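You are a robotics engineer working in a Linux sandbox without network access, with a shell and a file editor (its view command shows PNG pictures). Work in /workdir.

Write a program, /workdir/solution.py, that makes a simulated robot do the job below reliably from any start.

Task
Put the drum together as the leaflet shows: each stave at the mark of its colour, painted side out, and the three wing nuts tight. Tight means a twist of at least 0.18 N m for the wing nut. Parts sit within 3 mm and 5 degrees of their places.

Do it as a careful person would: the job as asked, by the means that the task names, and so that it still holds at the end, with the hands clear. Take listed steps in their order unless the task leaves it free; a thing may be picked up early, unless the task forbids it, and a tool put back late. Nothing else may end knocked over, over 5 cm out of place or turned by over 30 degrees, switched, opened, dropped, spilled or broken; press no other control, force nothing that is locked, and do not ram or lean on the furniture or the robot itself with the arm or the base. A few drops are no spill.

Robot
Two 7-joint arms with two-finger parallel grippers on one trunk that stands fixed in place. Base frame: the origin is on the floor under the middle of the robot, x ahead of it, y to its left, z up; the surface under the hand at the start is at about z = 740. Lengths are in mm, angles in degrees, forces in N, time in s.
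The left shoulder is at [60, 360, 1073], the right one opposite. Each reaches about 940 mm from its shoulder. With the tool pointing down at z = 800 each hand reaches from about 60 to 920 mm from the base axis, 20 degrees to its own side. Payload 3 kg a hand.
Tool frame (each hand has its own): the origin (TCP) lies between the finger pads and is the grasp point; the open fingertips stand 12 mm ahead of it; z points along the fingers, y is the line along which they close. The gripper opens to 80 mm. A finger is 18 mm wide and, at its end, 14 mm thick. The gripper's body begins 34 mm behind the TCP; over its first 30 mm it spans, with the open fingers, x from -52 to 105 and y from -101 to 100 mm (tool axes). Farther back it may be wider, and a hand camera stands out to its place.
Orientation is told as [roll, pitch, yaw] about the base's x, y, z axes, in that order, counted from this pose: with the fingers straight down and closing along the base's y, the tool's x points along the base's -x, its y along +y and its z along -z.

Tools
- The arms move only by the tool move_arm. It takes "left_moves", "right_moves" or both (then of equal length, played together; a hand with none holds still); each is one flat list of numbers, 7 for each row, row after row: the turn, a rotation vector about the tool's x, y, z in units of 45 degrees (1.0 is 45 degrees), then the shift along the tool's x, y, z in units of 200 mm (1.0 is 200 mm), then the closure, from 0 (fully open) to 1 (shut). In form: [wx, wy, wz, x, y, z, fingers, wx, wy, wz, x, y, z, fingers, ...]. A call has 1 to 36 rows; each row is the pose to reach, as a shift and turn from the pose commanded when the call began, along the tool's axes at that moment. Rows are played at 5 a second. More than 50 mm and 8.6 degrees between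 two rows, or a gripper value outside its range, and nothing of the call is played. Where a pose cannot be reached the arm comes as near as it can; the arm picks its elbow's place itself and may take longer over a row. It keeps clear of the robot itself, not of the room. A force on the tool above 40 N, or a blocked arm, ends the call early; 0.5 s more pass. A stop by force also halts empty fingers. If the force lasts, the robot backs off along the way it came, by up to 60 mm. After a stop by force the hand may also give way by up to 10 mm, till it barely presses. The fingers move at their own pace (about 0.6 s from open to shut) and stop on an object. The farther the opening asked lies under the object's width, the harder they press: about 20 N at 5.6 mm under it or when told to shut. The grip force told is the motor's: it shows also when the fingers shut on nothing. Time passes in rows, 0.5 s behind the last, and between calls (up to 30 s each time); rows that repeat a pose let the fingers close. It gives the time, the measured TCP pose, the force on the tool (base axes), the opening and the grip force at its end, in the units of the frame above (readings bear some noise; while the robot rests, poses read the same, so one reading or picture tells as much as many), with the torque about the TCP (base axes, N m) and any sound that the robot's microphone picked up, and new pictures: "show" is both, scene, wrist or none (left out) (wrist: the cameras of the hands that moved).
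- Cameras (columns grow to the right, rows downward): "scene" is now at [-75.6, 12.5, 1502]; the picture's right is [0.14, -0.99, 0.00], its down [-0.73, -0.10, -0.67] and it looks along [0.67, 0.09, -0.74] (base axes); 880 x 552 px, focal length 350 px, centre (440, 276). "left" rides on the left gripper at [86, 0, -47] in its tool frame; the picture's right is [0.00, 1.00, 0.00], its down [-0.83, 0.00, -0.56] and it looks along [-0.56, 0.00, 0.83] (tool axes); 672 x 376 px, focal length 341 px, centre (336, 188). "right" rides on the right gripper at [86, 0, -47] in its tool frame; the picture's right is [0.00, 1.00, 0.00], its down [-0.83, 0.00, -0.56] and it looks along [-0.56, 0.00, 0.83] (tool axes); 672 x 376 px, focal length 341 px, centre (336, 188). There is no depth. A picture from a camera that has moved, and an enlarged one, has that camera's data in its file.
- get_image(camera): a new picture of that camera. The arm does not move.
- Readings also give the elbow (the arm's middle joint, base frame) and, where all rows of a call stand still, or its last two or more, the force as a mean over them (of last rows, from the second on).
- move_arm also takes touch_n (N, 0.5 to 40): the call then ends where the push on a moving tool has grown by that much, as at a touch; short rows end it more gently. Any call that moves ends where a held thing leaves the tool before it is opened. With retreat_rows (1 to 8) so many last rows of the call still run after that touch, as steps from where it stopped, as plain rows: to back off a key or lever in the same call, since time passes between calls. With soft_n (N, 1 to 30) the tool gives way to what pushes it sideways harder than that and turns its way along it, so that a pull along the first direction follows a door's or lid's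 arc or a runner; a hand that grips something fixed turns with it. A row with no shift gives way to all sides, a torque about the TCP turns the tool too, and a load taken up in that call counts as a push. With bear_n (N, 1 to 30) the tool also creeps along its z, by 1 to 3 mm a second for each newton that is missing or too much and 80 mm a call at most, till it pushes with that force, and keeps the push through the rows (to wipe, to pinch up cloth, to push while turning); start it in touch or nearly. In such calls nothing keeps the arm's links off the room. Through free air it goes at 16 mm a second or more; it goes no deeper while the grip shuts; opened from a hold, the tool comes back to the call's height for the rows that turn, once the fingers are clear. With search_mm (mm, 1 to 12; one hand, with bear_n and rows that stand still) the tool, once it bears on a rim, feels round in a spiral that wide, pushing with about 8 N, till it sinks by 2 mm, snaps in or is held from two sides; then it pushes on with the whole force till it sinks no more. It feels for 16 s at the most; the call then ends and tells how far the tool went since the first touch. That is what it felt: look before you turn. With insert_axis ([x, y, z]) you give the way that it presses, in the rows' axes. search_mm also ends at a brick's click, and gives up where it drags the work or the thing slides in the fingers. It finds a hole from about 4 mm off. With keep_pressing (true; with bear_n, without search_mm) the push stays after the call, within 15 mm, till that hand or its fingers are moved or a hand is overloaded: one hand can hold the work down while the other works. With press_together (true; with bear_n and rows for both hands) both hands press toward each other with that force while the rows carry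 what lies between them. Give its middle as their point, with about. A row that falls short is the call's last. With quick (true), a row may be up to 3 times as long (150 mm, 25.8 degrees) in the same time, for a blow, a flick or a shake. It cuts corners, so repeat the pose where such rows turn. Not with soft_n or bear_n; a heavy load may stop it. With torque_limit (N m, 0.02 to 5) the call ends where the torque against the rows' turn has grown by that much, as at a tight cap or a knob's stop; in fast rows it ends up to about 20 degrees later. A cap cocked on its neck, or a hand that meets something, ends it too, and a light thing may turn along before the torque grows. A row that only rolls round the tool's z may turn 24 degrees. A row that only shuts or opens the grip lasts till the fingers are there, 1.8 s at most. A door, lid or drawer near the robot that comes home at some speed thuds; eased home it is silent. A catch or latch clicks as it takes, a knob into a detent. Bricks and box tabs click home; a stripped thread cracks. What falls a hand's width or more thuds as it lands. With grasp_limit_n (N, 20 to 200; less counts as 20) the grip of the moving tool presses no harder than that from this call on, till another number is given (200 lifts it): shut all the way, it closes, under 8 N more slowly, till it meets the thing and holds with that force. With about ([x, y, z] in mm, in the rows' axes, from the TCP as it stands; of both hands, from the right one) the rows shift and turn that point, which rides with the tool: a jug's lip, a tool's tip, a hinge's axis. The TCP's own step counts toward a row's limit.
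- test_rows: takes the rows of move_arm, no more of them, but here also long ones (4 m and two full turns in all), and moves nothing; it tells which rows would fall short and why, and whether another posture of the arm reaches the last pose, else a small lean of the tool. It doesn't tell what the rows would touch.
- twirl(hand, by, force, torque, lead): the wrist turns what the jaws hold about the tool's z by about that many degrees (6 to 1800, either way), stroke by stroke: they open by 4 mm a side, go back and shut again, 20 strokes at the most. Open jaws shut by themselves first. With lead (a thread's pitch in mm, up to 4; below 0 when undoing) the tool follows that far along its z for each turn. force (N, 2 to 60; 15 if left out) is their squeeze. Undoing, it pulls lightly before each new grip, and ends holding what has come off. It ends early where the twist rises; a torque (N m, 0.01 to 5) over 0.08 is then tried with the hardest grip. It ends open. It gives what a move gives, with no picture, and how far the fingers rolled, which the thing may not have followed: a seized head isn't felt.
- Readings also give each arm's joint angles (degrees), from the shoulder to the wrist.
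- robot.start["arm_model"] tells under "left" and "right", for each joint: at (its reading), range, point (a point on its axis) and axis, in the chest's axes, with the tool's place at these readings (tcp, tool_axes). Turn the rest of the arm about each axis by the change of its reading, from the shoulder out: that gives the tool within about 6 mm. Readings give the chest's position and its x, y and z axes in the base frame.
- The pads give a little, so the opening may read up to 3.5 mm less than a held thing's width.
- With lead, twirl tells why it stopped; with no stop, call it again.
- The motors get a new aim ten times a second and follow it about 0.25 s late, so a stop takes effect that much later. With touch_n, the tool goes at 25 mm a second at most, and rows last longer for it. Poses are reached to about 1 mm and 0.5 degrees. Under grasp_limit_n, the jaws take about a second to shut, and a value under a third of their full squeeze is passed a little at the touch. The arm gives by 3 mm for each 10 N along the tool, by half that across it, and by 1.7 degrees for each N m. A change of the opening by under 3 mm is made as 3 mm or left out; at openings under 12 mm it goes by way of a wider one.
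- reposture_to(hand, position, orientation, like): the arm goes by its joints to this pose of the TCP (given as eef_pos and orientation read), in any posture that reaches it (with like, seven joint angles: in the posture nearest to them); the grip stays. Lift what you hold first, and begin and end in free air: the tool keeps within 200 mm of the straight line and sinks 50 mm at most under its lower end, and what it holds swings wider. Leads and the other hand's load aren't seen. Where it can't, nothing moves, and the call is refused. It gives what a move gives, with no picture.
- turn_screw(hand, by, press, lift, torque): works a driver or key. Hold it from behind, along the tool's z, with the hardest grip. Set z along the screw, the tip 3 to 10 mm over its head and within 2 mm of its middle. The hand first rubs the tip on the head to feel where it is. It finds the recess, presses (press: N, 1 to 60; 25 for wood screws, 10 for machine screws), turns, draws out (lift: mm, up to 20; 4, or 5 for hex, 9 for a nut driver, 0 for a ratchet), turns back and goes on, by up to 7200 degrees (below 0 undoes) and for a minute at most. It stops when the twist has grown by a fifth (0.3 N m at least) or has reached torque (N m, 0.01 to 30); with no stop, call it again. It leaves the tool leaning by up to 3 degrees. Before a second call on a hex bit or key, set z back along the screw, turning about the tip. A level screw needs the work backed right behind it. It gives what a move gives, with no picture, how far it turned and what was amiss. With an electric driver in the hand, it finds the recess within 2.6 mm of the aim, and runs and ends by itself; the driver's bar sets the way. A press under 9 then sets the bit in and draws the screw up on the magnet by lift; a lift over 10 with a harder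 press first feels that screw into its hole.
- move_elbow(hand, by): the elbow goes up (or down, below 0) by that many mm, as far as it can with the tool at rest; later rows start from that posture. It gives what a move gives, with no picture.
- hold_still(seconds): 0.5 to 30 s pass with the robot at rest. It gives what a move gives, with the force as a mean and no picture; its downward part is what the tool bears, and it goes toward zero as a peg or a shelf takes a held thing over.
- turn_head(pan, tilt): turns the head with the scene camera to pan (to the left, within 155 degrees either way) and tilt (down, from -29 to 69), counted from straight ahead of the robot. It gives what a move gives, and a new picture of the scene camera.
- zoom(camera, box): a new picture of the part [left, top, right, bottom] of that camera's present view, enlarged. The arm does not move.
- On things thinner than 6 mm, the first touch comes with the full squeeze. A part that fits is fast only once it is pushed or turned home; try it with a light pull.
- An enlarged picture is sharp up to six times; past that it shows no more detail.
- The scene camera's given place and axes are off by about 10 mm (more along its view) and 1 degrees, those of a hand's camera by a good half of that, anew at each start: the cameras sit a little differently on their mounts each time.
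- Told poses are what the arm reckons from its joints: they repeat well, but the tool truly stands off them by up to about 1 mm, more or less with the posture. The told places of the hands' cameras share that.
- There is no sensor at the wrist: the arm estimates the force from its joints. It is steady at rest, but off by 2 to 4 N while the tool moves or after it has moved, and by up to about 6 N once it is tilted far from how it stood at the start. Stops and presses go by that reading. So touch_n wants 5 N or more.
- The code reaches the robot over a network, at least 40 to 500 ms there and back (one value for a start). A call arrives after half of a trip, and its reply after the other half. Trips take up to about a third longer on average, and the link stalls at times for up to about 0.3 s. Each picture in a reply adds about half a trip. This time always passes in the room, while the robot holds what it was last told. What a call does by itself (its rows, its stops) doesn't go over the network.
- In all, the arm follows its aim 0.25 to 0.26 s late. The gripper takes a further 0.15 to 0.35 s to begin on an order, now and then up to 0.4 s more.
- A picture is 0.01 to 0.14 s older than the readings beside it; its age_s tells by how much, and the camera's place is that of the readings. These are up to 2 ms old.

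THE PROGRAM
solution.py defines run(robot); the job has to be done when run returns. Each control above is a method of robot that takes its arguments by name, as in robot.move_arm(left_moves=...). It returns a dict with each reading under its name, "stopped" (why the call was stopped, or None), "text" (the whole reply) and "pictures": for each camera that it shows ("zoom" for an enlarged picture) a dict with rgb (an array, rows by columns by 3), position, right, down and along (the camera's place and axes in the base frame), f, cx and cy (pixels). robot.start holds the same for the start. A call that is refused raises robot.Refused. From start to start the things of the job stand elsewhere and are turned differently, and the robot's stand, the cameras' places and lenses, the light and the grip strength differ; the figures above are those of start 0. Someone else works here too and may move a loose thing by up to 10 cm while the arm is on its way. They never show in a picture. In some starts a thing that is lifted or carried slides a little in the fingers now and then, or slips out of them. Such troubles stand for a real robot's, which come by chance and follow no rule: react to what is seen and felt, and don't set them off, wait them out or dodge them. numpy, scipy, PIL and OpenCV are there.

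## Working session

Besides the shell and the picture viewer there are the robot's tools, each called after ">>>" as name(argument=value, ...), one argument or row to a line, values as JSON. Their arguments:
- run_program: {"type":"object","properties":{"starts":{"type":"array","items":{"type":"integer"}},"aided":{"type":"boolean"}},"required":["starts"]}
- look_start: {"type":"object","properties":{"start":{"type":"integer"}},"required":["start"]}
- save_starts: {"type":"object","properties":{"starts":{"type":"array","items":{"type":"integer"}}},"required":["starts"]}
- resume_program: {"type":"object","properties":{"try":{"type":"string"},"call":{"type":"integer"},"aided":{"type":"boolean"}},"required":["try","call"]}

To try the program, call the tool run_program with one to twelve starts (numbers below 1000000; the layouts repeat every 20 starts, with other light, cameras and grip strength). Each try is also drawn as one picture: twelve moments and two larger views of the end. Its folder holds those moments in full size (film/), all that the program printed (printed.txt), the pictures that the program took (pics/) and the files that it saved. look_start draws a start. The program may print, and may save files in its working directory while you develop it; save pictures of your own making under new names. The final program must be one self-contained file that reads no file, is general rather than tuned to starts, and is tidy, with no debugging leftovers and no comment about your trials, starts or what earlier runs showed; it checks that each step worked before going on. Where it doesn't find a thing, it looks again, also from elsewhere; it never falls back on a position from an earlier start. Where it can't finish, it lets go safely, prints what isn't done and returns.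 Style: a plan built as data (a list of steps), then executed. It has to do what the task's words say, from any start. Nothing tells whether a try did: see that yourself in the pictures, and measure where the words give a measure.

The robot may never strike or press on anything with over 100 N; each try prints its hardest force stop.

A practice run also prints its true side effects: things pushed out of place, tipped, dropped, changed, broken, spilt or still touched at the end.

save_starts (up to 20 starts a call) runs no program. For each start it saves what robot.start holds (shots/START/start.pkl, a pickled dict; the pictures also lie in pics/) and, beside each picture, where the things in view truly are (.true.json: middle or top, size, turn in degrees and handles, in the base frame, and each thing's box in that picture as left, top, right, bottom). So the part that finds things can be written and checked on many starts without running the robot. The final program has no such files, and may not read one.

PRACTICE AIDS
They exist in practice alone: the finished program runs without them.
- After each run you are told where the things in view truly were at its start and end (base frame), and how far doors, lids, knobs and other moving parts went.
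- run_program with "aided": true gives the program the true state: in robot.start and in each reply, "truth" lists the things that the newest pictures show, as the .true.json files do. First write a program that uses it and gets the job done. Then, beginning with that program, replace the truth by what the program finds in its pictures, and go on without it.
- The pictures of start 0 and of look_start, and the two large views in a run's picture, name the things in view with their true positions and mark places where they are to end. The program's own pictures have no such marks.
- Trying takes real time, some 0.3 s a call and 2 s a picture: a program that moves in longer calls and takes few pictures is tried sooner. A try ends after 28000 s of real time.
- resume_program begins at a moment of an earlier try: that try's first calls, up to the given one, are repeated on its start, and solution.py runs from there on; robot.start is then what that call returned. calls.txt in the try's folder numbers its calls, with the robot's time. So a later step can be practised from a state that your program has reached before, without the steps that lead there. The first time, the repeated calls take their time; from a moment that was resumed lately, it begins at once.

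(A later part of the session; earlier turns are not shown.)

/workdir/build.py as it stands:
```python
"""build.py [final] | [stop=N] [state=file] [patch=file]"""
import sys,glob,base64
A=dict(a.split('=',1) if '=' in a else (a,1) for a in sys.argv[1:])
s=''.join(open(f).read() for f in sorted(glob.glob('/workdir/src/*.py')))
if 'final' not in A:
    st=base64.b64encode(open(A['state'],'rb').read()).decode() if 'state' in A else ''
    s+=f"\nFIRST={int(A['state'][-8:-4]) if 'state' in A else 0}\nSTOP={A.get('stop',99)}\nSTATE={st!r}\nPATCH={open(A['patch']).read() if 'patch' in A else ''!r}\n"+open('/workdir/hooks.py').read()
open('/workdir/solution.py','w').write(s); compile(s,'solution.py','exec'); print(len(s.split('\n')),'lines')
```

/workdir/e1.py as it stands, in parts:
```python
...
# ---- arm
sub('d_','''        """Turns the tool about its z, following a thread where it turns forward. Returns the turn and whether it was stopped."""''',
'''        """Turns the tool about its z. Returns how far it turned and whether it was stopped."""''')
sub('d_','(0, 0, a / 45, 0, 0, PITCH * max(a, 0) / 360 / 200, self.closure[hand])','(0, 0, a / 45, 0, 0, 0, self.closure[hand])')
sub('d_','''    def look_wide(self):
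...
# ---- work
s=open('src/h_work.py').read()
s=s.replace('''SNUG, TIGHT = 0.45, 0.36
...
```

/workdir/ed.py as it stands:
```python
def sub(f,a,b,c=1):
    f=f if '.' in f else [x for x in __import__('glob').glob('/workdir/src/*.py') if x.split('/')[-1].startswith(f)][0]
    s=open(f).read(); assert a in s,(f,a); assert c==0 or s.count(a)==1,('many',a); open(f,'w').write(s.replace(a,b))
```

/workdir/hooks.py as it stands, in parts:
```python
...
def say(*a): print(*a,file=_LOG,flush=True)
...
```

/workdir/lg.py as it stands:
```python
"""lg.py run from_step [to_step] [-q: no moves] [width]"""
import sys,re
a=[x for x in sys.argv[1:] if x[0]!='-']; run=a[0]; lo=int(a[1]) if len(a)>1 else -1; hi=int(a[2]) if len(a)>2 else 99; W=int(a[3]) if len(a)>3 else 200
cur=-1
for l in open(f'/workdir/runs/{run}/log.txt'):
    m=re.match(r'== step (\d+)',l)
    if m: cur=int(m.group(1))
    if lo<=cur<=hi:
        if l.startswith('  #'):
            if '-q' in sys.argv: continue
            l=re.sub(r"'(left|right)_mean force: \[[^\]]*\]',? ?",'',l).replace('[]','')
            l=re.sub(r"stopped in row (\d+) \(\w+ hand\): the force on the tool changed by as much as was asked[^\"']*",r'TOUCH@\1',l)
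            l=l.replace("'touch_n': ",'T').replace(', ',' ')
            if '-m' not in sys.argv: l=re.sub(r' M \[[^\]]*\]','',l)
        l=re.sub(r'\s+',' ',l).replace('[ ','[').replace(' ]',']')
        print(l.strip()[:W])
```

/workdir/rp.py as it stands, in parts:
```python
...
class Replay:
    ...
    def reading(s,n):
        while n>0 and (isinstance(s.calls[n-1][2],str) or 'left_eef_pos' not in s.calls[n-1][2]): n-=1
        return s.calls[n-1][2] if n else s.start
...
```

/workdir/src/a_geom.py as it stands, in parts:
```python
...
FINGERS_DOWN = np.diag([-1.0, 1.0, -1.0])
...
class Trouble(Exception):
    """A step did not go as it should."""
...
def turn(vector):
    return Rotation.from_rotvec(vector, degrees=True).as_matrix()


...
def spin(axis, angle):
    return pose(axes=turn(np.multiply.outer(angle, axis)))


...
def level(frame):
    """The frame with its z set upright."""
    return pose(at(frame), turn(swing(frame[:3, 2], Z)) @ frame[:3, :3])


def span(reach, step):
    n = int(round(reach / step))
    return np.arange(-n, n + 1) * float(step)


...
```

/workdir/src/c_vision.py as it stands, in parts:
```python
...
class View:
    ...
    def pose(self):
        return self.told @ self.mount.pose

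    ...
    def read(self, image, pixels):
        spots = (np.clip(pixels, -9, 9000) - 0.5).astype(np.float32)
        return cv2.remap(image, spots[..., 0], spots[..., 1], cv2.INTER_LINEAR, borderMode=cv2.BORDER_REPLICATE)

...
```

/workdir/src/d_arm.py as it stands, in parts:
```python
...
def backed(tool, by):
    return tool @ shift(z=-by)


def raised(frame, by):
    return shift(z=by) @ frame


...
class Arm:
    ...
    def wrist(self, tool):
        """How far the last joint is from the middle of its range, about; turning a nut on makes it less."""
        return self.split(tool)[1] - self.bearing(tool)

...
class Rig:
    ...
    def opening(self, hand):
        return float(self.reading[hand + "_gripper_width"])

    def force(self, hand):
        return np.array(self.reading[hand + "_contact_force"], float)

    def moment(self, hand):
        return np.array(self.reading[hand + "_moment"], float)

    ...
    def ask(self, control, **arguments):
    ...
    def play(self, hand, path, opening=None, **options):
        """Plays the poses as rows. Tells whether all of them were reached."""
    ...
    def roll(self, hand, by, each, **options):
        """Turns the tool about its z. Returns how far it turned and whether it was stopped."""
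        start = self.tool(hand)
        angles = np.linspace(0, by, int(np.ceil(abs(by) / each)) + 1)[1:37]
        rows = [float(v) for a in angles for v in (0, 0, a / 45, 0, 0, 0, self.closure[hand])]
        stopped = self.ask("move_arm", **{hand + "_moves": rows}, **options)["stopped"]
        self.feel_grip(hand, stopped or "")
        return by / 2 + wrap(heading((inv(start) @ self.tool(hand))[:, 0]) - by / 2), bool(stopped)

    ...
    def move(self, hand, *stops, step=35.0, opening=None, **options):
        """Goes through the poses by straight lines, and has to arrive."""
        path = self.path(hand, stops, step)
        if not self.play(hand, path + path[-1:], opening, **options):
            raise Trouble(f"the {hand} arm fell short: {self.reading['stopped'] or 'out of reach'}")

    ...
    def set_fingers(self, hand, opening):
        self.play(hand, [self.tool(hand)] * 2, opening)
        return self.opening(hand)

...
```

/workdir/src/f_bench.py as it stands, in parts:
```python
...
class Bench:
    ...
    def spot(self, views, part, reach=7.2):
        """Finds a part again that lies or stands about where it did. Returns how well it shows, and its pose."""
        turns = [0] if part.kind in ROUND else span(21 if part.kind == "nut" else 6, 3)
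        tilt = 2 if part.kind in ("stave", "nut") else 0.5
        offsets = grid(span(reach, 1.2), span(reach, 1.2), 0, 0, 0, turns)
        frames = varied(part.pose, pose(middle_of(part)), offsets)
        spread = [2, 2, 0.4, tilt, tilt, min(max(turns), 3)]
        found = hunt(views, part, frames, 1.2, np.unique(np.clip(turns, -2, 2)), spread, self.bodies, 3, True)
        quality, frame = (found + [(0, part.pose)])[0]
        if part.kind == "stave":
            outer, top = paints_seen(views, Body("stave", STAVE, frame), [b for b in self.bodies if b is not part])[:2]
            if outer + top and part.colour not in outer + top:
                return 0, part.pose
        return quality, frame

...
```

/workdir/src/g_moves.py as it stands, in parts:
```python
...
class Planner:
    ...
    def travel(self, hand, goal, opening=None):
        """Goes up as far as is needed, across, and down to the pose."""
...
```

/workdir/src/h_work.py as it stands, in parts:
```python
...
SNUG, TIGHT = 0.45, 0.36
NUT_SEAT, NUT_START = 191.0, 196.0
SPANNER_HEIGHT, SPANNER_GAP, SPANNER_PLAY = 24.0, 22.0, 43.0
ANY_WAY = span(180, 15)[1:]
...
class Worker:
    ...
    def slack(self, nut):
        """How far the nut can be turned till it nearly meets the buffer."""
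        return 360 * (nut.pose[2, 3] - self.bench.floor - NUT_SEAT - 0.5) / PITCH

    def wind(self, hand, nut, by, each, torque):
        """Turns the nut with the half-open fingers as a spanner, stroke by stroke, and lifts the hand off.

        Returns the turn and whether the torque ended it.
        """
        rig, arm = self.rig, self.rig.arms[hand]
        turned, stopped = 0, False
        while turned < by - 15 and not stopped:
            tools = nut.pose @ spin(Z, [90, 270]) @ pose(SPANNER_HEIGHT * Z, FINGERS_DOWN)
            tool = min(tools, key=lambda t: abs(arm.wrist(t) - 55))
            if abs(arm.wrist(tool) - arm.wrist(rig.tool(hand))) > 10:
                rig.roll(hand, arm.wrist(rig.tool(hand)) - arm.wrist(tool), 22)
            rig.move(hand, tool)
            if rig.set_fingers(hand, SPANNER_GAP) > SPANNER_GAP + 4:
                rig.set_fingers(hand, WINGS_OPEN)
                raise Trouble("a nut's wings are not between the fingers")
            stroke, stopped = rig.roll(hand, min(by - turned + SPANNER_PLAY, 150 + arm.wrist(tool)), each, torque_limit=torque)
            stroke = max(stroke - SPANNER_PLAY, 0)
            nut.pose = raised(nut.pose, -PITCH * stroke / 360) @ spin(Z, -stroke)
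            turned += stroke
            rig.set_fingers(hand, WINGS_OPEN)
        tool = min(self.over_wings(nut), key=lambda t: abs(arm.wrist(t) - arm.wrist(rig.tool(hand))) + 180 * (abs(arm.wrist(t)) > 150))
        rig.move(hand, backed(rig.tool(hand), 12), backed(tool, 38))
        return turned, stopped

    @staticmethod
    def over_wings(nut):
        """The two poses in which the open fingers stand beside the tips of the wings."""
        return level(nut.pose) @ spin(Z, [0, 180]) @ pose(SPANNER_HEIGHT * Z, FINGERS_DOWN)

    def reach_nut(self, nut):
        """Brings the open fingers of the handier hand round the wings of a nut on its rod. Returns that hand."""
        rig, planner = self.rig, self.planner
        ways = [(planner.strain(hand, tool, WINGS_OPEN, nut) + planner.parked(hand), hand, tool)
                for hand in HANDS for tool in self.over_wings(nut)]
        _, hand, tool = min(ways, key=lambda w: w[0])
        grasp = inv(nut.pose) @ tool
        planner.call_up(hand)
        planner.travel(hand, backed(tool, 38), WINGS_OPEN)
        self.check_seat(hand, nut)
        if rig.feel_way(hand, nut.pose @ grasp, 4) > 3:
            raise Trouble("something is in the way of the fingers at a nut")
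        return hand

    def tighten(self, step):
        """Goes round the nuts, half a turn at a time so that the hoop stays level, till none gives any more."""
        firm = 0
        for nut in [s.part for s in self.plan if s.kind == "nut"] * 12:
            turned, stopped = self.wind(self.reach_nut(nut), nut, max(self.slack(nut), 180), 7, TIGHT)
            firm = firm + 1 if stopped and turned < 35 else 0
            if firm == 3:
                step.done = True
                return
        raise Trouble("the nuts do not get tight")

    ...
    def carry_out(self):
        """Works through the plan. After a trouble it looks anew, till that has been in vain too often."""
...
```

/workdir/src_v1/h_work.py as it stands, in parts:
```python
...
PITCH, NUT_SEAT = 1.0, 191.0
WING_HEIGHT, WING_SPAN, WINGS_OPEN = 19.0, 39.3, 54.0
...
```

```bash
cd /workdir && cat > patch.py <<'EOF'
rig=w.rig
for nut,(x,y,z,a) in zip([s.part for s in w.plan if s.kind=='nut'],[(682.46,55.15,931.19,159.89),(536.16,144.47,931.31,-28.75),(531.61,-26.59,930.65,71.38)]):
    nut.pose=pose([x,y,z],turn(a*Z))
w.bench.base.pose=pose([582.9,57.3,740],turn(-1.32*Z)); rig.closure=dict(left=.325,right=.325)
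for nut in [s.part for s in w.plan if s.kind=='nut']:
    h=w.reach_nut(nut); arm=rig.arms[h]
    def mean(n=4):
        M=[]
        for _ in range(n):
            rig.ask('hold_still',seconds=0.5); M.append(np.r_[rig.moment(h),rig.force(h)])
        return np.mean(M,0).round(2)
    tool=min(nut.pose@spin(Z,[90,270])@pose(24*Z,FINGERS_DOWN),key=lambda t:abs(arm.wrist(t)-55))
    rig.move(h,tool); rig.set_fingers(h,22); say('EXP rest',mean()); rig.roll(h,24,4)
    for k in range(10):
        rig.roll(h,4,2); say('EXP',28+4*k,rig.reading[h+'_orientation'][2],rig.opening(h),mean())
    rig.set_fingers(h,54); say('EXP open',mean()); rig.move(h,backed(rig.tool(h),38))
raise SystemExit
EOF
python build.py state=runs/032_start1/state_18_0698.bin patch=patch.py
```

```text
2127 lines
```

>>> resume_program(
  try="runs/032_start1",
  call=802,
)

```text
start 1: the program ran to its end; ended at 1558 s after 137 calls; force stops 0; side effects: none; picture: runs/033_start1/film.png
truly, at the start (base frame, mm): drum base middle [598.0, 55.0, 840.0], turned -90.0 degrees; red stave middle [635.0, 384.0, 814.0], turned -92.0 degrees; white stave middle [678.0, 305.0, 814.0], turned -92.0 degrees; blue stave middle [721.0, 225.0, 814.0], turned -92.0 degrees; red stave middle [675.0, 227.0, 814.0], turned -92.0 degrees; white stave middle [727.0, 381.0, 814.0], turned -92.0 degrees; blue stave middle [632.0, 306.0, 814.0], turned -92.0 degrees; red stave middle [724.0, 303.0, 814.0], turned -92.0 degrees; white stave middle [629.0, 228.0, 814.0], turned -92.0 degrees; blue stave middle [681.0, 383.0, 814.0], turned -92.0 degrees; bearing ring middle [477.0, -169.0, 750.0], turned 93.0 degrees; drum head middle [675.0, -150.0, 751.0], turned -90.0 degrees; tension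 hoop middle [483.0, 324.0, 748.0], turned -90.0 degrees; buffer middle [482.0, -291.0, 746.0], turned -161.0 degrees; buffer middle [401.0, -306.0, 746.0], turned -173.0 degrees; buffer middle [523.0, -333.0, 746.0], turned 19.0 degrees
truly, at the end (base frame, mm): drum base middle [599.0, 59.0, 840.0], turned -94.0 degrees; white stave middle [533.0, 22.0, 820.0], turned -55.0 degrees; blue stave middle [539.0, 105.0, 820.0], turned -134.0 degrees; blue stave middle [569.0, -2.0, 820.0], turned -14.0 degrees; red stave middle [521.0, 64.0, 820.0], turned -94.0 degrees; white stave middle [579.0, 124.0, 820.0], turned -174.0 degrees; bearing ring middle [585.0, 61.0, 889.0], turned 39.0 degrees; drum head middle [585.0, 62.0, 905.0], turned -101.0 degrees; tension hoop middle [579.0, 72.0, 911.0], turned 26.0 degrees; buffer middle [530.0, -22.0, 925.0], turned -151.0 degrees; buffer middle [684.0, 52.0, 925.0], turned -138.0 degrees; buffer middle [542.0, 148.0, 925.0], turned 141.0 degrees; wing nut middle [542.0, 149.0, 943.0], turned 33.0 degrees; wing nut middle [684.0, 53.0, 943.0], turned 37.0 degrees; wing nut middle [530.0, -22.0, 943.0], turned 156.0 degrees; leaflet middle [882.0, -10.0, 873.0], turned -92.0 degrees
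, in check_seat
    raise Trouble(f"the {part.name} does not sit right")
<run_path>.Trouble: the nut does not sit right
```

```bash
cd /workdir && grep EXP runs/033_start1/log.txt | cut -c1-120
```

```text
EXP rest [ 0.31 -0.16  0.   -2.18 -2.   -1.25]
EXP 28 30.8 21.6 [ 0.19  0.09  0.08 -0.65 -0.32 -1.3 ]
EXP 32 27.0 21.6 [ 0.14  0.09  0.04 -0.4  -0.62 -0.75]
EXP 36 22.8 21.6 [ 0.14  0.06  0.11 -0.38 -0.08 -1.75]
EXP 40 18.8 21.6 [ 0.15 -0.01  0.1  -1.55  0.18 -1.82]
EXP 44 14.9 22.0 [ 0.21  0.09  0.23 -5.5   1.1  -2.08]
EXP 48 11.3 20.4 [ 0.17  0.13  0.45 -2.95  1.25 -2.15]
EXP 52 7.5 19.8 [ 0.09  0.22  0.43 -3.18 -0.62 -2.52]
EXP 56 3.9 19.8 [ 0.13  0.17  0.54 -0.18 -0.57 -2.08]
EXP 60 -0.1 20.0 [ 0.15  0.16  0.48  0.72 -0.4  -2.78]
EXP 64 -4.1 20.0 [ 0.24  0.18  0.54  1.25 -1.2  -1.9 ]
EXP open [ 0.22  0.16  0.2   0.8  -0.78 -1.25]
EXP rest [ 0.07  0.05  0.11 -0.45 -0.62 -0.85]
EXP 28 30.3 22.2 [-0.01  0.28  0.08  0.75 -0.72 -1.  ]
EXP 32 26.3 22.2 [ 0.09  0.1   0.07 -0.5  -0.88 -0.9 ]
EXP 36 22.3 22.2 [ 0.07  0.23 -0.03  0.2  -1.   -0.48]
EXP 40 18.2 22.2 [-0.02  0.15  0.12 -0.28 -0.65 -1.67]
EXP 44 14.5 22.4 [-0.11  0.16  0.12 -1.6   1.6  -1.2 ]
EXP 48 11.2 17.4 [-0.09  0.06 -0.06 -0.22  0.9  -0.32]
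EXP 52 6.4 22.4 [ 0.08  0.19  0.06  0.   -0.55 -0.55]
EXP 56 3.2 17.0 [ 0.19  0.12  0.12  0.65 -1.05 -0.38]
EXP 60 -1.5 21.6 [ 0.19  0.21  0.24 -1.03  0.22 -0.2 ]
EXP 64 -4.6 17.2 [ 0.12  0.08  0.12 -0.82 -0.48 -0.65]
EXP open [ 0.14  0.1   0.12 -0.73 -0.55 -0.7 ]
```

```bash
cd /workdir && cat > e2.py <<'EOF'
from ed import sub
sub('d_','''        """Turns the tool about its z. Returns how far it turned and whether it was stopped."""''',
'''        """Turns the tool about its z, following a thread where it turns forward. Returns the turn and whether it was stopped."""''')
sub('d_','(0, 0, a / 45, 0, 0, 0, self.closure[hand])','(0, 0, a / 45, 0, 0, PITCH * max(a, 0) / 360 / 200, self.closure[hand])')
sub('h_','SPANNER_HEIGHT, SPANNER_GAP, SPANNER_PLAY = 24.0, 22.0, 43.0','BARREL_GRIP = pose(15.5 * Z, FINGERS_DOWN)')
s=open('src/h_work.py').read()
a=s.index('    def wind(self'); b=s.index('    def reach_nut')
s=s[:a]+'''    def wind(self, hand, nut, by, each, torque):
        """Turns the nut stroke by stroke and lifts the hand off. Returns the turn and whether the torque ended it.

        The fingers hold the barrel, with the wings between them: where the barrel slips, they drive the wings.
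        """
        rig, arm = self.rig, self.rig.arms[hand]
        turned, stopped = 0, False
        while turned < by - 15 and not stopped:
            tool = min(nut.pose @ spin(Z, [90, 270]) @ BARREL_GRIP, key=lambda t: abs(arm.wrist(t) - 55))
            if abs(arm.wrist(tool) - arm.wrist(rig.tool(hand))) > 10:
                rig.roll(hand, arm.wrist(rig.tool(hand)) - arm.wrist(tool), 22)
            rig.move(hand, tool)
            if not 13 < rig.set_fingers(hand, 0) < 30:
                rig.set_fingers(hand, WINGS_OPEN)
                raise Trouble("the fingers missed a nut's barrel")
            stroke, stopped = rig.roll(hand, min(by - turned, 150 + arm.wrist(tool)), each, torque_limit=torque)
            nut.pose = raised(nut.pose, -PITCH * stroke / 360) @ spin(Z, -stroke)
            turned += stroke
            rig.set_fingers(hand, WINGS_OPEN)
        tool = min(self.over_wings(nut), key=lambda t: abs(arm.wrist(t) - arm.wrist(rig.tool(hand))) + 180 * (abs(arm.wrist(t)) > 150))
        rig.move(hand, backed(rig.tool(hand), 20), backed(tool, 42))
        return turned, stopped

    @staticmethod
    def over_wings(nut):
        """The two poses in which the open fingers stand beside the tips of the wings."""
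        return level(nut.pose) @ spin(Z, [0, 180]) @ BARREL_GRIP

'''+s[b:]
s=s.replace('planner.travel(hand, backed(tool, 38), WINGS_OPEN)','planner.travel(hand, backed(tool, 42), WINGS_OPEN)')
s=s.replace('max(self.slack(nut), 180), 7, TIGHT)','max(self.slack(nut), 180), 5, TIGHT)').replace('stopped and turned < 35','stopped and turned < 60')
open('src/h_work.py','w').write(s)
sub('f_','span(21 if part.kind == "nut" else 6, 3)','span(48 if part.kind == "nut" else 6, 3)')
sub('f_','''spread, self.bodies, 3, True)
        quality, frame = (found''','''spread, self.bodies, 3, part.kind != "nut")
        quality, frame = (found''')
EOF
python e2.py; cat > patch.py <<'EOF'
rig=w.rig
rig.play('right',[rig.tool('right')]*2,None,grasp_limit_n=20); rig.play('left',[rig.tool('left')]*2,None,grasp_limit_n=20)
w.carry_out()
rig.play('right',[rig.tool('right')]*2,None,grasp_limit_n=200)
for nut in [s.part for s in w.plan if s.kind=='nut']:
    h=w.reach_nut(nut); arm=rig.arms[h]
    def mean(n=4):
        M=[]
        for _ in range(n):
            rig.ask('hold_still',seconds=0.5); M.append(np.r_[rig.moment(h),rig.force(h)])
        return np.mean(M,0).round(2)
    rig.move(h,raised(rig.tool(h),3)); rig.set_fingers(h,0); say('EXP rest',mean())
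    for k in range(6):
        rig.roll(h,3,1.5); say('EXP',3+3*k,rig.reading[h+'_orientation'][2],rig.opening(h),mean())
    rig.set_fingers(h,54); say('EXP open',mean()); rig.move(h,backed(rig.tool(h),38))
raise SystemExit
EOF
python build.py state=runs/032_start1/state_17_0593.bin patch=patch.py
```

```text
2125 lines
```

>>> resume_program(
  try="runs/032_start1",
  call=593,
)

```text
start 1: the program ran to its end; ended at 1698 s after 391 calls; force stops 0; side effects: none; picture: runs/034_start1/film.png
truly, at the start (base frame, mm): drum base middle [598.0, 55.0, 840.0], turned -90.0 degrees; red stave middle [635.0, 384.0, 814.0], turned -92.0 degrees; white stave middle [678.0, 305.0, 814.0], turned -92.0 degrees; blue stave middle [721.0, 225.0, 814.0], turned -92.0 degrees; red stave middle [675.0, 227.0, 814.0], turned -92.0 degrees; white stave middle [727.0, 381.0, 814.0], turned -92.0 degrees; blue stave middle [632.0, 306.0, 814.0], turned -92.0 degrees; red stave middle [724.0, 303.0, 814.0], turned -92.0 degrees; white stave middle [629.0, 228.0, 814.0], turned -92.0 degrees; blue stave middle [681.0, 383.0, 814.0], turned -92.0 degrees; bearing ring middle [477.0, -169.0, 750.0], turned 93.0 degrees; drum head middle [675.0, -150.0, 751.0], turned -90.0 degrees; tension hoop middle [483.0, 324.0, 748.0], turned -90.0 degrees; buffer middle [482.0, -291.0, 746.0], turned -161.0 degrees; buffer middle [401.0, -306.0, 746.0], turned -173.0 degrees; buffer middle [523.0, -333.0, 746.0], turned 19.0 degrees
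truly, at the end (base frame, mm): drum base middle [596.0, 56.0, 840.0], turned -92.0 degrees; white stave middle [532.0, 17.0, 820.0], turned -53.0 degrees; blue stave middle [535.0, 100.0, 820.0], turned -132.0 degrees; red stave middle [613.0, 0.0, 820.0], turned 28.0 degrees; blue stave middle [569.0, -6.0, 820.0], turned -12.0 degrees; red stave middle [518.0, 59.0, 820.0], turned -92.0 degrees; white stave middle [574.0, 121.0, 820.0], turned -172.0 degrees; bearing ring middle [583.0, 58.0, 889.0], turned 41.0 degrees; drum head middle [582.0, 59.0, 905.0], turned -99.0 degrees; tension hoop middle [576.0, 69.0, 911.0], turned 28.0 degrees; buffer middle [531.0, -27.0, 925.0], turned -149.0 degrees; buffer middle [682.0, 53.0, 925.0], turned -136.0 degrees; buffer middle [537.0, 144.0, 925.0], turned 143.0 degrees; wing nut middle [536.0, 144.0, 943.0], turned 64.0 degrees; wing nut middle [682.0, 54.0, 943.0], turned 42.0 degrees; wing nut middle [531.0, -27.0, 943.0], turned 170.0 degrees
```

```bash
cd /workdir && python lg.py 034_start1 17 18 200 -m | grep -E "torque|wind|spot|EXP|TROUB|Error" | sed 's/stopped in row/STOP/; s/(right hand.*//' | cut -c1-170
```

```text
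spot nut 0.7 at [720.66 -284.6 748.24] moved [-0.08 1.8 -0.27] [-0.24 0.3 0.28] (0.1s)
spot nut 0.31 at [407.58 -82.49 748.57] moved [-3.92 0.82 -0.05] [-1.72 -3.28 -13.32] (0.1s)
spot nut 0.82 at [412. -79.36 739.53] moved [-3. -4.36 -0.51] [0.11 -0.3 -0.53] (0.2s)
# 650 r 15 {'torque_limit': 0.45} t 1109.9 [531.8 -27.7 949.9] [0.2 -0.1 -70.5] F [1.3 -3.2 -0.2] M [0.05 0.2 -0.12] w 16.4 16.9
# 655 r 9 {'torque_limit': 0.45} t 1120.3 [532.0 -27.7 949.5] [0.2 -0.1 -70.5] F [-0.5 -2.8 0.1] M [0.18 0.01 0.04] w 16.4 21.0
# 660 r 9 {'torque_limit': 0.45} t 1130.5 [531.8 -27.3 949.8] [0.0 0.0 -70.4] F [0.1 -0.1 1.2] M [0.18 0.08 -0.01] w 16.4 17.0
# 665 r 9 {'torque_limit': 0.45} t 1140.8 [531.9 -27.9 949.0] [0.0 0.2 -70.3] F [-1.0 -6.0 1.3] M [-0.02 0.23 0.21] w 16.4 16.7
# 670 r 9 {'torque_limit': 0.45} t 1151.8 [531.5 -27.9 948.0] [0.2 -0.1 -70.3] F [-1.4 -2.2 0.4] M [0.05 0.1 0.07] w 16.4 16.8
# 675 r 9 {'torque_limit': 0.45} t 1163.0 [532.4 -28.7 947.4] [-0.3 -0.2 -70.2] F [-0.6 -5.5 2.1] M [0.17 0.04 0.04] w 15.2 19.7
# 680 r 9 {'torque_limit': 0.45} t 1174.3 [532.4 -28.0 947.4] [-0.2 0.1 -70.7] F [-1.1 -4.0 0.4] M [0.02 0.04 -0.03] w 15.4 16.8
wind right (1365.178703911165, 20, 0.45) (1363.7984937999963, False) [531.96 -26.64 931.54 0. 0. 20.1] (0.1s)
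spot nut 0.79 at [532.32 -27.59 931.65] moved [2.38 -0.3 0.01] [-0.02 0.23 21.48] (0.1s)
spot nut 0.74 at [682.16 54.42 931.03] moved [-0.61 -0.22 -0.63] [-0.1 0.04 0.08] (0.1s)
# 692 r 34 {'torque_limit': 0.36} t 1200.4 [682.1 54.2 946.3] [-0.1 0.3 -71.4] F [0.1 -0.5 1.0] M [0.01 -0.03 0.14] w 16.4 16.7
wind right (180, 5, 0.36) (165.3005278855698, False) [682.16 54.42 931.2 0. 0. -161.39] (0.0s)
spot nut 0.7 at [535.48 143.31 930.91] moved [-1.5 0.95 -0.81] [-0.03 0.07 0.72] (0.1s)
# 702 r 36 {'torque_limit': 0.36} t 1229.9 [535.4 143.7 946.0] [0.1 0.0 48.3] F [-0.5 0.4 0.0] M [0.05 0.06 0.01] w 16.0 20.1 ['STOP 35 
wind right (180, 5, 0.36) (168.59936158452672, True) [535.48 143.31 931.25 -0. 0. -41.09] (0.0s)
spot nut 0.8 at [531.77 -26.69 931.67] moved [-0.09 0.31 0.] [-0.37 -0.02 -0.29] (0.1s)
# 712 r 36 {'torque_limit': 0.36} t 1255.3 [531.5 -27.2 947.0] [0.1 0.0 -49.3] F [-0.5 -4.6 0.0] M [0.19 0.01 -0.01] w 16.4 20.6
wind right (180, 5, 0.36) (180.29982547176826, False) [531.77 -26.69 931.17 -0. -0. -139.16] (0.0s)
spot nut 0.74 at [682.43 54.7 930.44] moved [0.11 0.08 -0.76] [-0.38 -0.29 0.07] (0.1s)
# 722 r 36 {'torque_limit': 0.36} t 1275.5 [682.5 54.8 946.6] [0.1 0.0 55.6] F [0.1 -2.1 0.0] M [0.11 -0.19 -0.05] w 16.0 20.6 ['STOP 12 
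wind right (180, 5, 0.36) (52.50025579945637, True) [682.43 54.7 931.05 -0. 0. 145.95] (0.0s)
spot nut 0.72 at [535.69 144.04 930.7] moved [-0.13 0.07 -0.55] [-0.01 0.23 32.12] (0.1s)
# 733 r 28 {'torque_limit': 0.36} t 1298.2 [535.8 144.1 946.7] [-0.1 0.0 45.3] F [0.2 -0.3 0.4] M [0.21 0.1 -0.14] w 16.0 20.6 ['STOP 8 
wind right (180, 5, 0.36) (35.80010541609093, True) [535.69 144.04 931.15 -0. 0. -44.95] (0.0s)
spot nut 0.8 at [531.9 -26.67 931.3] moved [-0.04 -0.02 0.09] [-0.16 0.02 0.68] (0.1s)
# 743 r 36 {'torque_limit': 0.36} t 1328.9 [531.3 -27.2 946.1] [-0.1 0.0 -48.9] F [0.8 -2.1 1.3] M [-0.06 0.1 -0.19] w 16.4 16.5
wind right (180, 5, 0.36) (180.0998254675169, False) [531.9 -26.67 930.71 -0. 0. 41.48] (0.0s)
spot nut 0.63 at [682.07 54.19 930.76] moved [0.65 -1.35 -0.41] [-0.44 0.23 32.98] (0.1s)
# 753 r 33 {'torque_limit': 0.36} t 1349.7 [681.7 53.9 946.5] [0.2 0.0 53.7] F [1.8 0.0 0.7] M [0.13 0.15 -0.02] w 16.0 20.1 ['STOP 8 
wind right (180, 5, 0.36) (36.0998860563664, True) [682.07 54.19 931.07 -0. 0. 143.12] (0.0s)
spot nut 0.72 at [535.68 144.32 930.71] moved [-0.04 0.2 -0.44] [-0.32 0.09 34.23] (0.1s)
# 763 r 28 {'torque_limit': 0.36} t 1368.5 [535.4 144.1 946.1] [0.0 0.1 36.6] F [1.3 0.5 -0.9] M [0.18 0.09 -0.02] w 16.0 21.0 ['STOP 10 
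wind right (180, 5, 0.36) (43.29994913744375, True) [535.68 144.32 931.03 -0. -0. -54.06] (0.0s)
spot nut 0.8 at [531.61 -26.6 930.78] moved [-0.01 -0.04 0.11] [-0.34 -0.02 -0.14] (0.1s)
# 773 r 36 {'torque_limit': 0.36} t 1393.7 [531.4 -27.4 945.7] [0.0 -0.1 -48.8] F [0.8 -3.7 0.5] M [0.22 0.15 -0.21] w 16.4 16.7
wind right (180, 5, 0.36) (179.80209256975922, False) [531.61 -26.6 930.17 0. 0. -138.37] (0.0s)
spot nut 0.67 at [681.83 54.84 930.74] moved [-0.06 0.03 -0.38] [-0.44 0.1 33.37] (0.1s)
# 783 r 32 {'torque_limit': 0.36} t 1413.8 [682.0 55.2 946.5] [0.0 0.1 63.5] F [0.0 -0.5 0.9] M [0.08 -0.09 -0.1] w 15.4 17.9 ['STOP 6 
wind right (180, 5, 0.36) (23.199988880181976, True) [681.83 54.84 931.06 -0. 0. 153.36] (0.0s)
spot nut 0.66 at [535.57 143.95 930.49] moved [0.3 -0.51 -0.54] [-0.12 0.48 34.32] (0.1s)
# 793 r 26 {'torque_limit': 0.36} t 1432.6 [535.2 143.7 945.6] [0.4 -0.2 36.6] F [-0.4 1.0 -0.1] M [0.17 0.17 0.05] w 16.0 20.4 ['STOP 8 
wind right (180, 5, 0.36) (33.99968150391969, True) [535.57 143.95 930.94 -0. 0. -53.67] (0.0s)
spot nut 0.78 at [531.75 -26.61 930.28] moved [-0. 0.08 0.06] [-0.13 0.05 0.6] (0.1s)
# 803 r 36 {'torque_limit': 0.36} t 1459.1 [530.8 -26.9 945.3] [0.0 0.0 -23.6] F [-0.2 0.0 -1.3] M [0.0 -0.15 -0.08] w 16.0 19.7 ['STOP 32 
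wind right (180, 5, 0.36) (155.4003876676887, True) [531.75 -26.61 929.79 0. -0. 66.72] (0.0s)
spot nut 0.58 at [681.63 54.64 930.61] moved [-0.09 -0.03 -0.43] [-0.48 0.17 23.25] (0.1s)
# 813 r 32 {'torque_limit': 0.36} t 1480.8 [681.3 54.4 946.4] [-0.1 0.0 26.3] F [0.8 -2.0 0.2] M [0.3 0.12 -0.04] w 16.0 20.5 ['STOP 14 
wind right (180, 5, 0.36) (60.6000420600445, True) [681.63 54.64 930.88 -0. 0. 115.96] (0.0s)
spot nut 0.67 at [535.59 144.14 930.39] moved [-0.14 0.13 -0.55] [-0.59 0.22 33.91] (0.1s)
# 823 r 26 {'torque_limit': 0.36} t 1500.2 [535.2 143.9 946.2] [0.0 0.0 39.0] F [1.0 -1.5 -0.1] M [0.17 0.14 -0.11] w 15.8 19.7 ['STOP 7 
wind right (180, 5, 0.36) (31.599873386812945, True) [535.59 144.14 930.85 -0. -0. -51.42] (0.0s)
spot nut 0.72 at [531.43 -26.43 929.83] moved [-0.31 0.07 0.19] [-0.18 -0.18 32.17] (0.1s)
# 833 r 36 {'torque_limit': 0.36} t 1520.0 [530.7 -27.0 945.3] [0.1 0.3 160.3] F [0.7 -0.2 -0.2] M [0.05 0.01 0.07] w 15.6 18.1 ['STOP 7 
wind right (180, 5, 0.36) (28.39941918869647, True) [531.43 -26.43 929.56 -0. -0. 70.53] (0.0s)
spot nut 0.62 at [681.8 54.59 930.61] moved [-0.18 -0.16 -0.31] [-0.37 0.18 32.82] (0.1s)
# 843 r 27 {'torque_limit': 0.36} t 1539.5 [681.6 54.8 945.8] [0.0 -0.2 33.7] F [1.2 1.0 0.6] M [0.19 0.08 0.02] w 15.4 18.0 ['STOP 6 
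wind right (180, 5, 0.36) (25.599883178606817, True) [681.8 54.59 930.85 -0. 0. 123.17] (0.0s)
spot nut 0.66 at [681.68 54.88 930.31] moved [0.26 0.61 -0.31] [-0.18 0.25 25.32] (0.1s)
EXP rest [0.2 -0.01 0.01 -0.9 -1.23 -0.3]
EXP 3 146.2 39.0 [0.24 0.15 0.06 2.1 -0.95 -0.5]
EXP 6 143.1 39.0 [0.36 0.1 0.17 1.72 -2.33 0.5]
EXP 9 140.1 39.0 [0.18 0.1 0.14 0.55 -3.6 0.1]
EXP 12 137.1 39.0 [0.4 0.1 0.06 1.55 -4.3 -0.12]
EXP 15 134.5 39.0 [0.36 0.15 0.12 0.65 -1.4 1.58]
EXP 18 131.3 39.0 [0.24 0.14 0.13 -0.78 -3.15 2.2]
EXP open [0.28 0.22 -0.15 0.1 0.18 1.18]
spot nut 0.7 at [535.56 144.15 930.44] moved [-0.17 -0.03 -0.41] [-0.38 0.27 31.64] (0.1s)
EXP rest [-0.12 0.28 -0.07 1.65 0.25 -0.08]
EXP 3 158.1 39.0 [0.17 -0.07 0.12 0.48 0.75 -1.1]
EXP 6 155.2 39.0 [0.1 0. 0.1 -0.3 -0.57 0.5]
EXP 9 152.3 39.0 [0.29 -0.03 0.23 -0.75 -2.12 0.5]
EXP 12 149.0 38.8 [0.16 0.19 0.34 2.38 1.42 -1.]
EXP 15 145.9 38.8 [0.15 0.18 0.13 2.25 3.55 0.35]
EXP 18 142.7 38.4 [0.2 0.37 0.07 1.65 -0.25 -0.6]
EXP open [0.13 0.31 -0.24 1.25 0.02 -1.05]
spot nut 0.71 at [530.38 -26.2 929.9] moved [0.05 0.09 0.31] [-0.1 -0.24 27.9] (0.1s)
EXP rest [0.23 0.04 0.08 0.88 -1.4 0.88]
EXP 3 95.2 39.0 [0.2 0.03 0.09 0.55 -0.73 -0.55]
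EXP 6 92.3 39.0 [0.34 0.2 -0.14 0.85 -1.85 -0.38]
EXP 9 89.4 39.0 [0.18 0.22 0.06 1.52 -0.35 -0.75]
EXP 12 86.3 39.0 [0.26 -0.09 0.03 0.85 -0.9 -1.3]
EXP 15 83.2 39.0 [0.35 0.02 -0.02 0.98 -1.08 -0.72]
EXP 18 80.4 39.0 [0.22 0.14 0.04 1.2 -1.25 -0.68]
EXP open [0.22 0.12 -0.05 0.95 -1.12 -0.88]
```

```bash
cd /workdir && grep -E "EXP|rest|open" runs/030_start1/log.txt | cut -c1-170; grep -E "^  # " runs/030_start1/log.txt | cut -c1-170 | head -24; grep -E "wind" runs/029_start1/log.txt | cut -c1-150
```

```text
rest [0.0, -0.1, 141.6] (array([ 0.2 ,  0.1 , -0.2 ,  1.19, -1.7 , -0.22]), 0.02)
EXP 0 [680.4, 47.5, 950.0] [0.1, -0.1, 139.2] (array([ 0.16,  0.15,  0.05,  1.64, -1.56,  0.34]), 0.05) None
EXP 1 [680.4, 47.5, 949.9] [0.1, -0.1, 136.4] (array([ 0.22,  0.21,  0.08,  1.74, -0.66,  1.4 ]), 0.05) None
EXP 2 [680.4, 47.5, 949.9] [0.1, 0.0, 133.5] (array([ 0.13,  0.04,  0.22,  0.56, -0.62,  2.2 ]), 0.04) None
EXP 3 [680.4, 47.5, 949.9] [0.1, 0.0, 130.5] (array([ 0.02, -0.31,  0.04,  0.24, -0.5 ,  0.  ]), 0.06) None
EXP 4 [680.4, 47.4, 949.9] [0.1, 0.0, 127.6] (array([ 0.08,  0.07,  0.26, -0.06, -3.46,  0.  ]), 0.06) None
EXP 5 [680.4, 47.6, 949.9] [0.1, 0.0, 124.5] (array([ 0.21, -0.03,  0.21,  0.3 , -4.6 , -0.28]), 0.08) None
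EXP 6 [680.4, 47.6, 949.9] [0.0, 0.0, 121.4] (array([ 0.22,  0.13,  0.24,  0.78, -1.38,  0.72]), 0.04) None
EXP 7 [680.3, 47.6, 949.9] [-0.1, 0.1, 118.8] (array([ 0.08,  0.09, -0.09,  0.16, -0.72,  0.86]), 0.06) None
EXP 8 [680.2, 47.6, 949.9] [0.1, 0.0, 115.8] (array([ 0.29,  0.24,  0.19,  0.46, -2.58,  0.04]), 0.06) None
EXP 9 [680.0, 47.8, 949.9] [0.0, 0.0, 112.4] (array([ 0.21, -0.08,  0.2 ,  0.22, -0.36,  0.84]), 0.06) None
EXP 10 [680.1, 47.9, 949.8] [0.0, 0.0, 104.1] (array([ 0.28, -0.1 , -0.  ,  0.74, -1.58,  0.42]), 0.05) None
EXP 11 [682.1, 49.8, 951.9] [0.0, -0.3, 94.9] (array([ 0.27,  0.38, -0.05,  4.16,  0.42,  1.26]), 0.09) None
EXP 12 [681.9, 48.5, 951.8] [0.4, 0.1, 87.0] (array([ 0.24,  0.41, -0.3 ,  3.84, -1.24,  1.14]), 0.03) None
EXP 13 [681.4, 48.7, 951.8] [0.4, 0.1, 78.8] (array([ 0.18,  0.25, -0.42,  2.62,  0.6 ,  0.44]), 0.01) None
EXP 14 [681.7, 49.2, 950.9] [-0.2, 0.0, 72.0] (array([ 0.15,  0.03, -0.01,  3.74,  0.54, -1.08]), 0.03) None
EXP 15 [682.2, 49.1, 951.2] [-0.2, -0.4, 63.9] (array([-0.  , -0.03,  0.06,  4.8 , -0.34, -0.22]), 0.03) None
EXP 16 [682.7, 49.5, 951.7] [-0.2, -0.2, 56.0] (array([ 0.28, -0.16, -0.06,  4.5 , -0.5 ,  0.24]), 0.08) None
EXP 17 [683.1, 49.1, 952.6] [0.0, -0.3, 47.3] (array([ 0.42,  0.04, -0.11,  5.32, -0.26,  1.22]), 0.03) None
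EXP 18 [683.4, 48.8, 954.0] [0.2, -0.4, 39.5] (array([ 0.22,  0.18,  0.02,  5.8 , -0.12,  1.14]), 0.03) None
EXP 19 [683.9, 47.2, 953.4] [0.0, -0.4, 31.9] (array([ 0.28, -0.16,  0.21,  5.52, -3.96,  3.04]), 0.06) None
EXP 20 [685.1, 45.3, 952.4] [-0.1, -0.3, 24.3] (array([ 0.09,  0.15,  0.24,  5.76, -6.74,  2.26]), 0.06) None
EXP 21 [685.1, 44.5, 952.6] [-0.4, -0.4, 16.2] (array([ 0.02, -0.12,  0.31,  6.36, -6.8 ,  2.4 ]), 0.07) None
open (array([ 0.21,  0.21, -0.09,  0.34, -1.46, -0.6 ]), 0.0)
  # 841 r 2  t 1526.6 [680.4, 47.5, 950.0] [0.1, -0.1, 139.2] F [3.0, -0.4, 0.1] M [0.21, 0.03, 0.35] w 39.0 43.4 
  # 847 r 2  t 1532.9 [680.4, 47.5, 949.9] [0.1, -0.1, 136.4] F [0.9, -2.5, 2.6] M [0.3, 0.27, 0.32] w 39.0 43.0 
  # 853 r 2  t 1539.2 [680.4, 47.5, 949.9] [0.1, 0.0, 133.5] F [2.3, 0.8, 1.7] M [0.09, -0.02, 0.52] w 39.0 42.9 
  # 859 r 2  t 1545.5 [680.4, 47.5, 949.9] [0.1, 0.0, 130.5] F [-0.7, -1.8, 0.6] M [0.18, -0.3, 0.48] w 39.0 42.8 
  # 865 r 2  t 1551.8 [680.4, 47.4, 949.9] [0.1, 0.0, 127.6] F [-0.2, -3.6, 0.5] M [0.09, 0.1, 0.56] w 39.0 42.6 
  # 871 r 2  t 1558.1 [680.4, 47.6, 949.9] [0.1, 0.0, 124.5] F [1.0, -4.1, -0.1] M [0.17, 0.11, 0.51] w 39.0 42.7 
  # 877 r 2  t 1564.4 [680.4, 47.6, 949.9] [0.0, 0.0, 121.4] F [0.5, -1.7, 1.5] M [0.25, 0.08, 0.57] w 39.0 43.3 
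  # 883 r 2  t 1570.8 [680.3, 47.6, 949.9] [-0.1, 0.1, 118.8] F [1.1, 0.4, 0.5] M [-0.11, 0.19, 0.35] w 39.0 42.6 
  # 889 r 2  t 1577.1 [680.2, 47.6, 949.9] [0.1, 0.0, 115.8] F [1.7, -1.5, -1.0] M [0.24, 0.27, 0.59] w 39.0 42.4 
  # 895 r 2  t 1583.4 [680.0, 47.8, 949.9] [0.0, 0.0, 112.4] F [0.1, -1.2, 0.8] M [0.25, 0.01, 0.51] w 38.8 41.8 
  # 901 r 4  t 1590.1 [680.1, 47.9, 949.8] [0.0, 0.0, 104.1] F [2.7, 0.2, -0.4] M [0.26, -0.09, 0.13] w 38.4 40.6 
  # 907 r 4  t 1597.8 [682.1, 49.8, 951.9] [0.0, -0.3, 94.9] F [4.8, -0.5, -0.2] M [0.43, 0.19, 0.0] w 24.8 42.8 ['stopped in row 4 (right hand): the held thing left the 
  # 913 r 4  t 1604.5 [681.9, 48.5, 951.8] [0.4, 0.1, 87.0] F [3.7, -1.1, 1.5] M [0.14, 0.38, -0.23] w 23.4 42.7 
  # 919 r 4  t 1611.4 [681.4, 48.7, 951.8] [0.4, 0.1, 78.8] F [2.8, 0.4, 1.4] M [0.08, 0.44, -0.39] w 21.2 42.6 
  # 925 r 4  t 1618.1 [681.7, 49.2, 950.9] [-0.2, 0.0, 72.0] F [3.9, 0.6, -1.1] M [0.11, 0.0, 0.18] w 14.8 43.2 
  # 931 r 4  t 1624.9 [682.2, 49.1, 951.2] [-0.2, -0.4, 63.9] F [4.8, -0.7, -0.4] M [-0.04, 0.0, 0.28] w 14.8 43.1 
  # 937 r 4  t 1631.6 [682.7, 49.5, 951.7] [-0.2, -0.2, 56.0] F [4.6, -0.4, 0.3] M [0.28, -0.18, 0.09] w 15.0 43.4 
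  # 943 r 4  t 1638.3 [683.1, 49.1, 952.6] [0.0, -0.3, 47.3] F [5.0, -0.5, 1.6] M [0.45, 0.08, -0.08] w 15.2 42.7 
  # 949 r 4  t 1645.0 [683.4, 48.8, 954.0] [0.2, -0.4, 39.5] F [5.8, 0.0, 0.8] M [0.26, 0.07, 0.04] w 14.6 43.0 
  # 955 r 4  t 1651.8 [683.9, 47.2, 953.4] [0.0, -0.4, 31.9] F [5.7, -3.9, 2.3] M [0.31, -0.32, 0.4] w 14.4 42.6 
  # 961 r 4  t 1658.5 [685.1, 45.3, 952.4] [-0.1, -0.3, 24.3] F [5.8, -8.1, 2.6] M [0.09, 0.1, 0.44] w 14.4 43.4 
  # 967 r 4  t 1665.2 [685.1, 44.5, 952.6] [-0.4, -0.4, 16.2] F [6.1, -8.2, 2.0] M [-0.06, -0.15, 0.59] w 14.4 42.9 
  # 973 r 2  t 1672.9 [685.6, 45.6, 952.5] [-0.4, -0.1, 16.0] F [0.3, -1.4, -0.5] M [0.2, 0.2, -0.09] w 54.4 0.1 ['left_mean force: [-0.14, -0.57, -1.1]', 'right_mean for
  wind right (180, 3, 0.36) (180.40020645960266, False) [681.21  49.67 931.26   0.     0.    85.33] (0.1s)
  wind right (180, 3, 0.36) (180.0994186519675, False) [536.26 141.76 931.4   -0.    -0.   135.16] (0.0s)
  wind right (180, 3, 0.36) (180.2986789912215, False) [528.64 -29.91 931.21   0.    -0.     2.67] (0.0s)
  wind right (180, 3, 0.36) (180.0994371122457, False) [681.06  49.68 930.81  -0.    -0.   -94.54] (0.0s)
  wind right (180, 3, 0.36) (128.09946113875912, True) [535.88 141.62 931.04  -0.    -0.     6.9 ] (0.0s)
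  wind right (180, 3, 0.36) (180.09971987270404, False) [ 528.18  -29.31  930.68    0.      0.   -177.39] (0.0s)
  wind right (180, 3, 0.36) (84.90003090708784, True) [ 680.99   49.38  930.58    0.     -0.   -179.39] (0.0s)
  wind right (180, 3, 0.36) (19.29984453278368, True) [536.76 141.69 931.    -0.    -0.   -12.08] (0.0s)
  wind right (180, 3, 0.36) (132.80020276436525, True) [528.01 -29.13 930.33   0.    -0.    49.75] (0.0s)
  wind right (180, 3, 0.36) (39.198653102828075, True) [680.66  48.08 930.5    0.    -0.   141.26] (0.0s)
  wind right (180, 3, 0.36) (1.2999839816730088, True) [537.87 141.81 930.98   0.     0.   -13.68] (0.0s)
  wind right (180, 3, 0.36) (2.9000132396103737, True) [527.62 -29.8  930.32   0.    -0.    46.71] (0.0s)
  wind right (180, 3, 0.36) (0.8999986291092199, True) [680.52  47.56 930.56  -0.     0.   140.59] (0.0s)
```

```bash
cd /workdir && python lg.py 034_start1 18 18 200 -m | tail -48 | grep -v track_ | cut -c1-140;  python lg.py 033_start1 -1 18 200 -m | grep -v track_ | sed -n 5,50p | cut -c1-140
```

```text
# 887 r 2 t 1589.7 [681.6 54.4 948.6] [0.3 0.1 130.1] F [0.2 0.1 1.3] M [0.28 0.23 -0.15] w 54.0 0.0
EXP open [0.28 0.22 -0.15 0.1 0.18 1.18]
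# 892 r 3 t 1595.2 [681.7 54.8 987.6] [0.2 0.1 130.1] F [0.5 -0.2 -1.2] M [0.2 0.04 -0.04] w 54.0 0.0
# 893 r 8 t 1597.4 [533.9 143.7 987.7] [-0.1 0.3 129.0] F [0.5 -1.2 0.7] M [0.3 -0.2 -0.14] w 54.0 0.1
spot nut 0.7 at [535.56 144.15 930.44] moved [-0.17 -0.03 -0.41] [-0.38 0.27 31.64] (0.1s)
# 896 r 11 {T7.0} t 1600.8 [535.4 144.7 946.2] [-0.2 -0.2 160.2] F [1.2 -1.4 0.2] M [0.26 0.22 0.0] w 54.0 0.0
# 897 r 2 t 1601.8 [535.0 144.8 949.6] [-0.2 -0.2 160.1] F [1.7 -0.5 -0.3] M [0.01 0.19 -0.08] w 54.0 0.0
# 898 r 2 t 1603.7 [535.0 144.7 949.5] [-0.2 -0.2 160.1] F [2.6 1.6 -0.1] M [0.05 0.18 -0.08] w 39.0 43.3
EXP rest [-0.12 0.28 -0.07 1.65 0.25 -0.08]
# 903 r 2 t 1608.9 [534.9 144.7 949.5] [-0.1 -0.2 158.1] F [0.1 -1.1 -0.5] M [0.01 0.0 0.4] w 39.0 42.8
EXP 3 158.1 39.0 [0.17 -0.07 0.12 0.48 0.75 -1.1]
# 908 r 2 t 1614.2 [534.7 144.8 949.5] [-0.1 -0.2 155.2] F [-0.8 -1.6 0.1] M [0.35 -0.16 0.4] w 39.0 42.8
EXP 6 155.2 39.0 [0.1 0. 0.1 -0.3 -0.57 0.5]
# 913 r 2 t 1619.4 [534.7 144.9 949.5] [-0.1 -0.2 152.3] F [0.5 -2.1 -0.7] M [0.25 -0.02 0.52] w 39.0 42.5
EXP 9 152.3 39.0 [0.29 -0.03 0.23 -0.75 -2.12 0.5]
# 918 r 2 t 1624.7 [536.3 145.0 949.3] [0.0 -0.1 149.0] F [3.3 1.6 -1.2] M [0.02 0.22 0.48] w 38.8 41.5
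EXP 12 149.0 38.8 [0.16 0.19 0.34 2.38 1.42 -1.]
# 923 r 2 t 1629.9 [535.1 144.8 949.1] [0.0 -0.1 145.9] F [1.9 1.4 -0.1] M [0.03 0.12 0.4] w 38.8 41.5
EXP 15 145.9 38.8 [0.15 0.18 0.13 2.25 3.55 0.35]
# 928 r 2 t 1635.1 [534.9 144.7 949.1] [0.0 -0.1 142.7] F [0.5 -1.6 0.6] M [0.18 0.41 0.2] w 38.4 40.8
EXP 18 142.7 38.4 [0.2 0.37 0.07 1.65 -0.25 -0.6]
# 933 r 2 t 1640.8 [534.9 144.7 949.1] [0.0 -0.1 142.2] F [1.2 -0.1 -1.0] M [0.14 0.3 -0.24] w 54.4 0.1
EXP open [0.13 0.31 -0.24 1.25 0.02 -1.05]
# 938 r 3 t 1646.2 [534.6 144.1 986.5] [0.0 -0.1 142.2] F [-0.2 -2.3 -1.1] M [0.52 0.08 -0.14] w 54.4 0.1
# 939 r 13 t 1649.5 [532.4 -27.3 987.3] [0.0 -0.2 70.1] F [-0.3 0.1 -0.5] M [0.27 0.1 -0.13] w 54.4 0.0
spot nut 0.71 at [530.38 -26.2 929.9] moved [0.05 0.09 0.31] [-0.1 -0.24 27.9] (0.1s)
# 942 r 11 {T7.0} t 1652.9 [530.3 -25.6 944.7] [0.1 -0.1 98.0] F [2.2 -1.4 0.4] M [0.21 0.11 0.18] w 54.4 0.2
# 943 r 2 t 1653.9 [530.5 -25.6 947.7] [0.1 -0.1 97.9] F [0.6 -1.7 0.7] M [0.27 0.06 0.01] w 54.4 0.1
# 944 r 2 t 1655.7 [530.1 -25.8 947.4] [0.1 -0.1 97.9] F [1.0 -1.4 0.7] M [0.24 0.07 0.06] w 39.0 43.1
EXP rest [0.23 0.04 0.08 0.88 -1.4 0.88]
# 949 r 2 t 1661.0 [530.2 -25.8 947.4] [0.1 -0.1 95.2] F [0.5 -0.9 -0.5] M [0.2 0.04 0.15] w 39.0 42.4
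EXP 3 95.2 39.0 [0.2 0.03 0.09 0.55 -0.73 -0.55]
# 954 r 2 t 1666.2 [530.3 -25.8 947.4] [0.1 -0.1 92.3] F [0.6 -1.8 -0.3] M [0.29 0.15 0.01] w 39.0 42.9
EXP 6 92.3 39.0 [0.34 0.2 -0.14 0.85 -1.85 -0.38]
# 959 r 2 t 1671.5 [530.3 -25.8 947.4] [0.1 -0.1 89.4] F [1.1 -0.7 -0.4] M [0.18 0.16 0.16] w 39.0 42.8
EXP 9 89.4 39.0 [0.18 0.22 0.06 1.52 -0.35 -0.75]
# 964 r 2 t 1676.7 [530.4 -25.8 947.4] [0.1 -0.1 86.3] F [1.6 -0.7 -1.4] M [0.27 -0.07 0.09] w 39.0 42.4
EXP 12 86.3 39.0 [0.26 -0.09 0.03 0.85 -0.9 -1.3]
# 969 r 2 t 1682.0 [530.4 -25.8 947.4] [0.1 -0.1 83.2] F [0.9 -2.1 -0.6] M [0.4 -0.01 0.12] w 39.0 43.0
EXP 15 83.2 39.0 [0.35 0.02 -0.02 0.98 -1.08 -0.72]
# 974 r 2 t 1687.2 [530.5 -25.8 947.4] [0.1 -0.1 80.4] F [0.9 -1.7 -0.4] M [0.2 0.06 0.12] w 39.0 43.2
EXP 18 80.4 39.0 [0.22 0.14 0.04 1.2 -1.25 -0.68]
# 979 r 2 t 1692.8 [530.5 -25.8 947.4] [0.1 -0.1 80.0] F [1.0 -1.1 -0.9] M [0.23 0.13 -0.05] w 54.0 0.2
EXP open [0.22 0.12 -0.05 0.95 -1.12 -0.88]
# 984 r 3 t 1698.3 [530.4 -26.2 986.0] [0.1 -0.1 80.0] F [0.7 0.8 -1.6] M [0.0 0.14 -0.05] w 54.0 0.1
cpu 28.811003722
```

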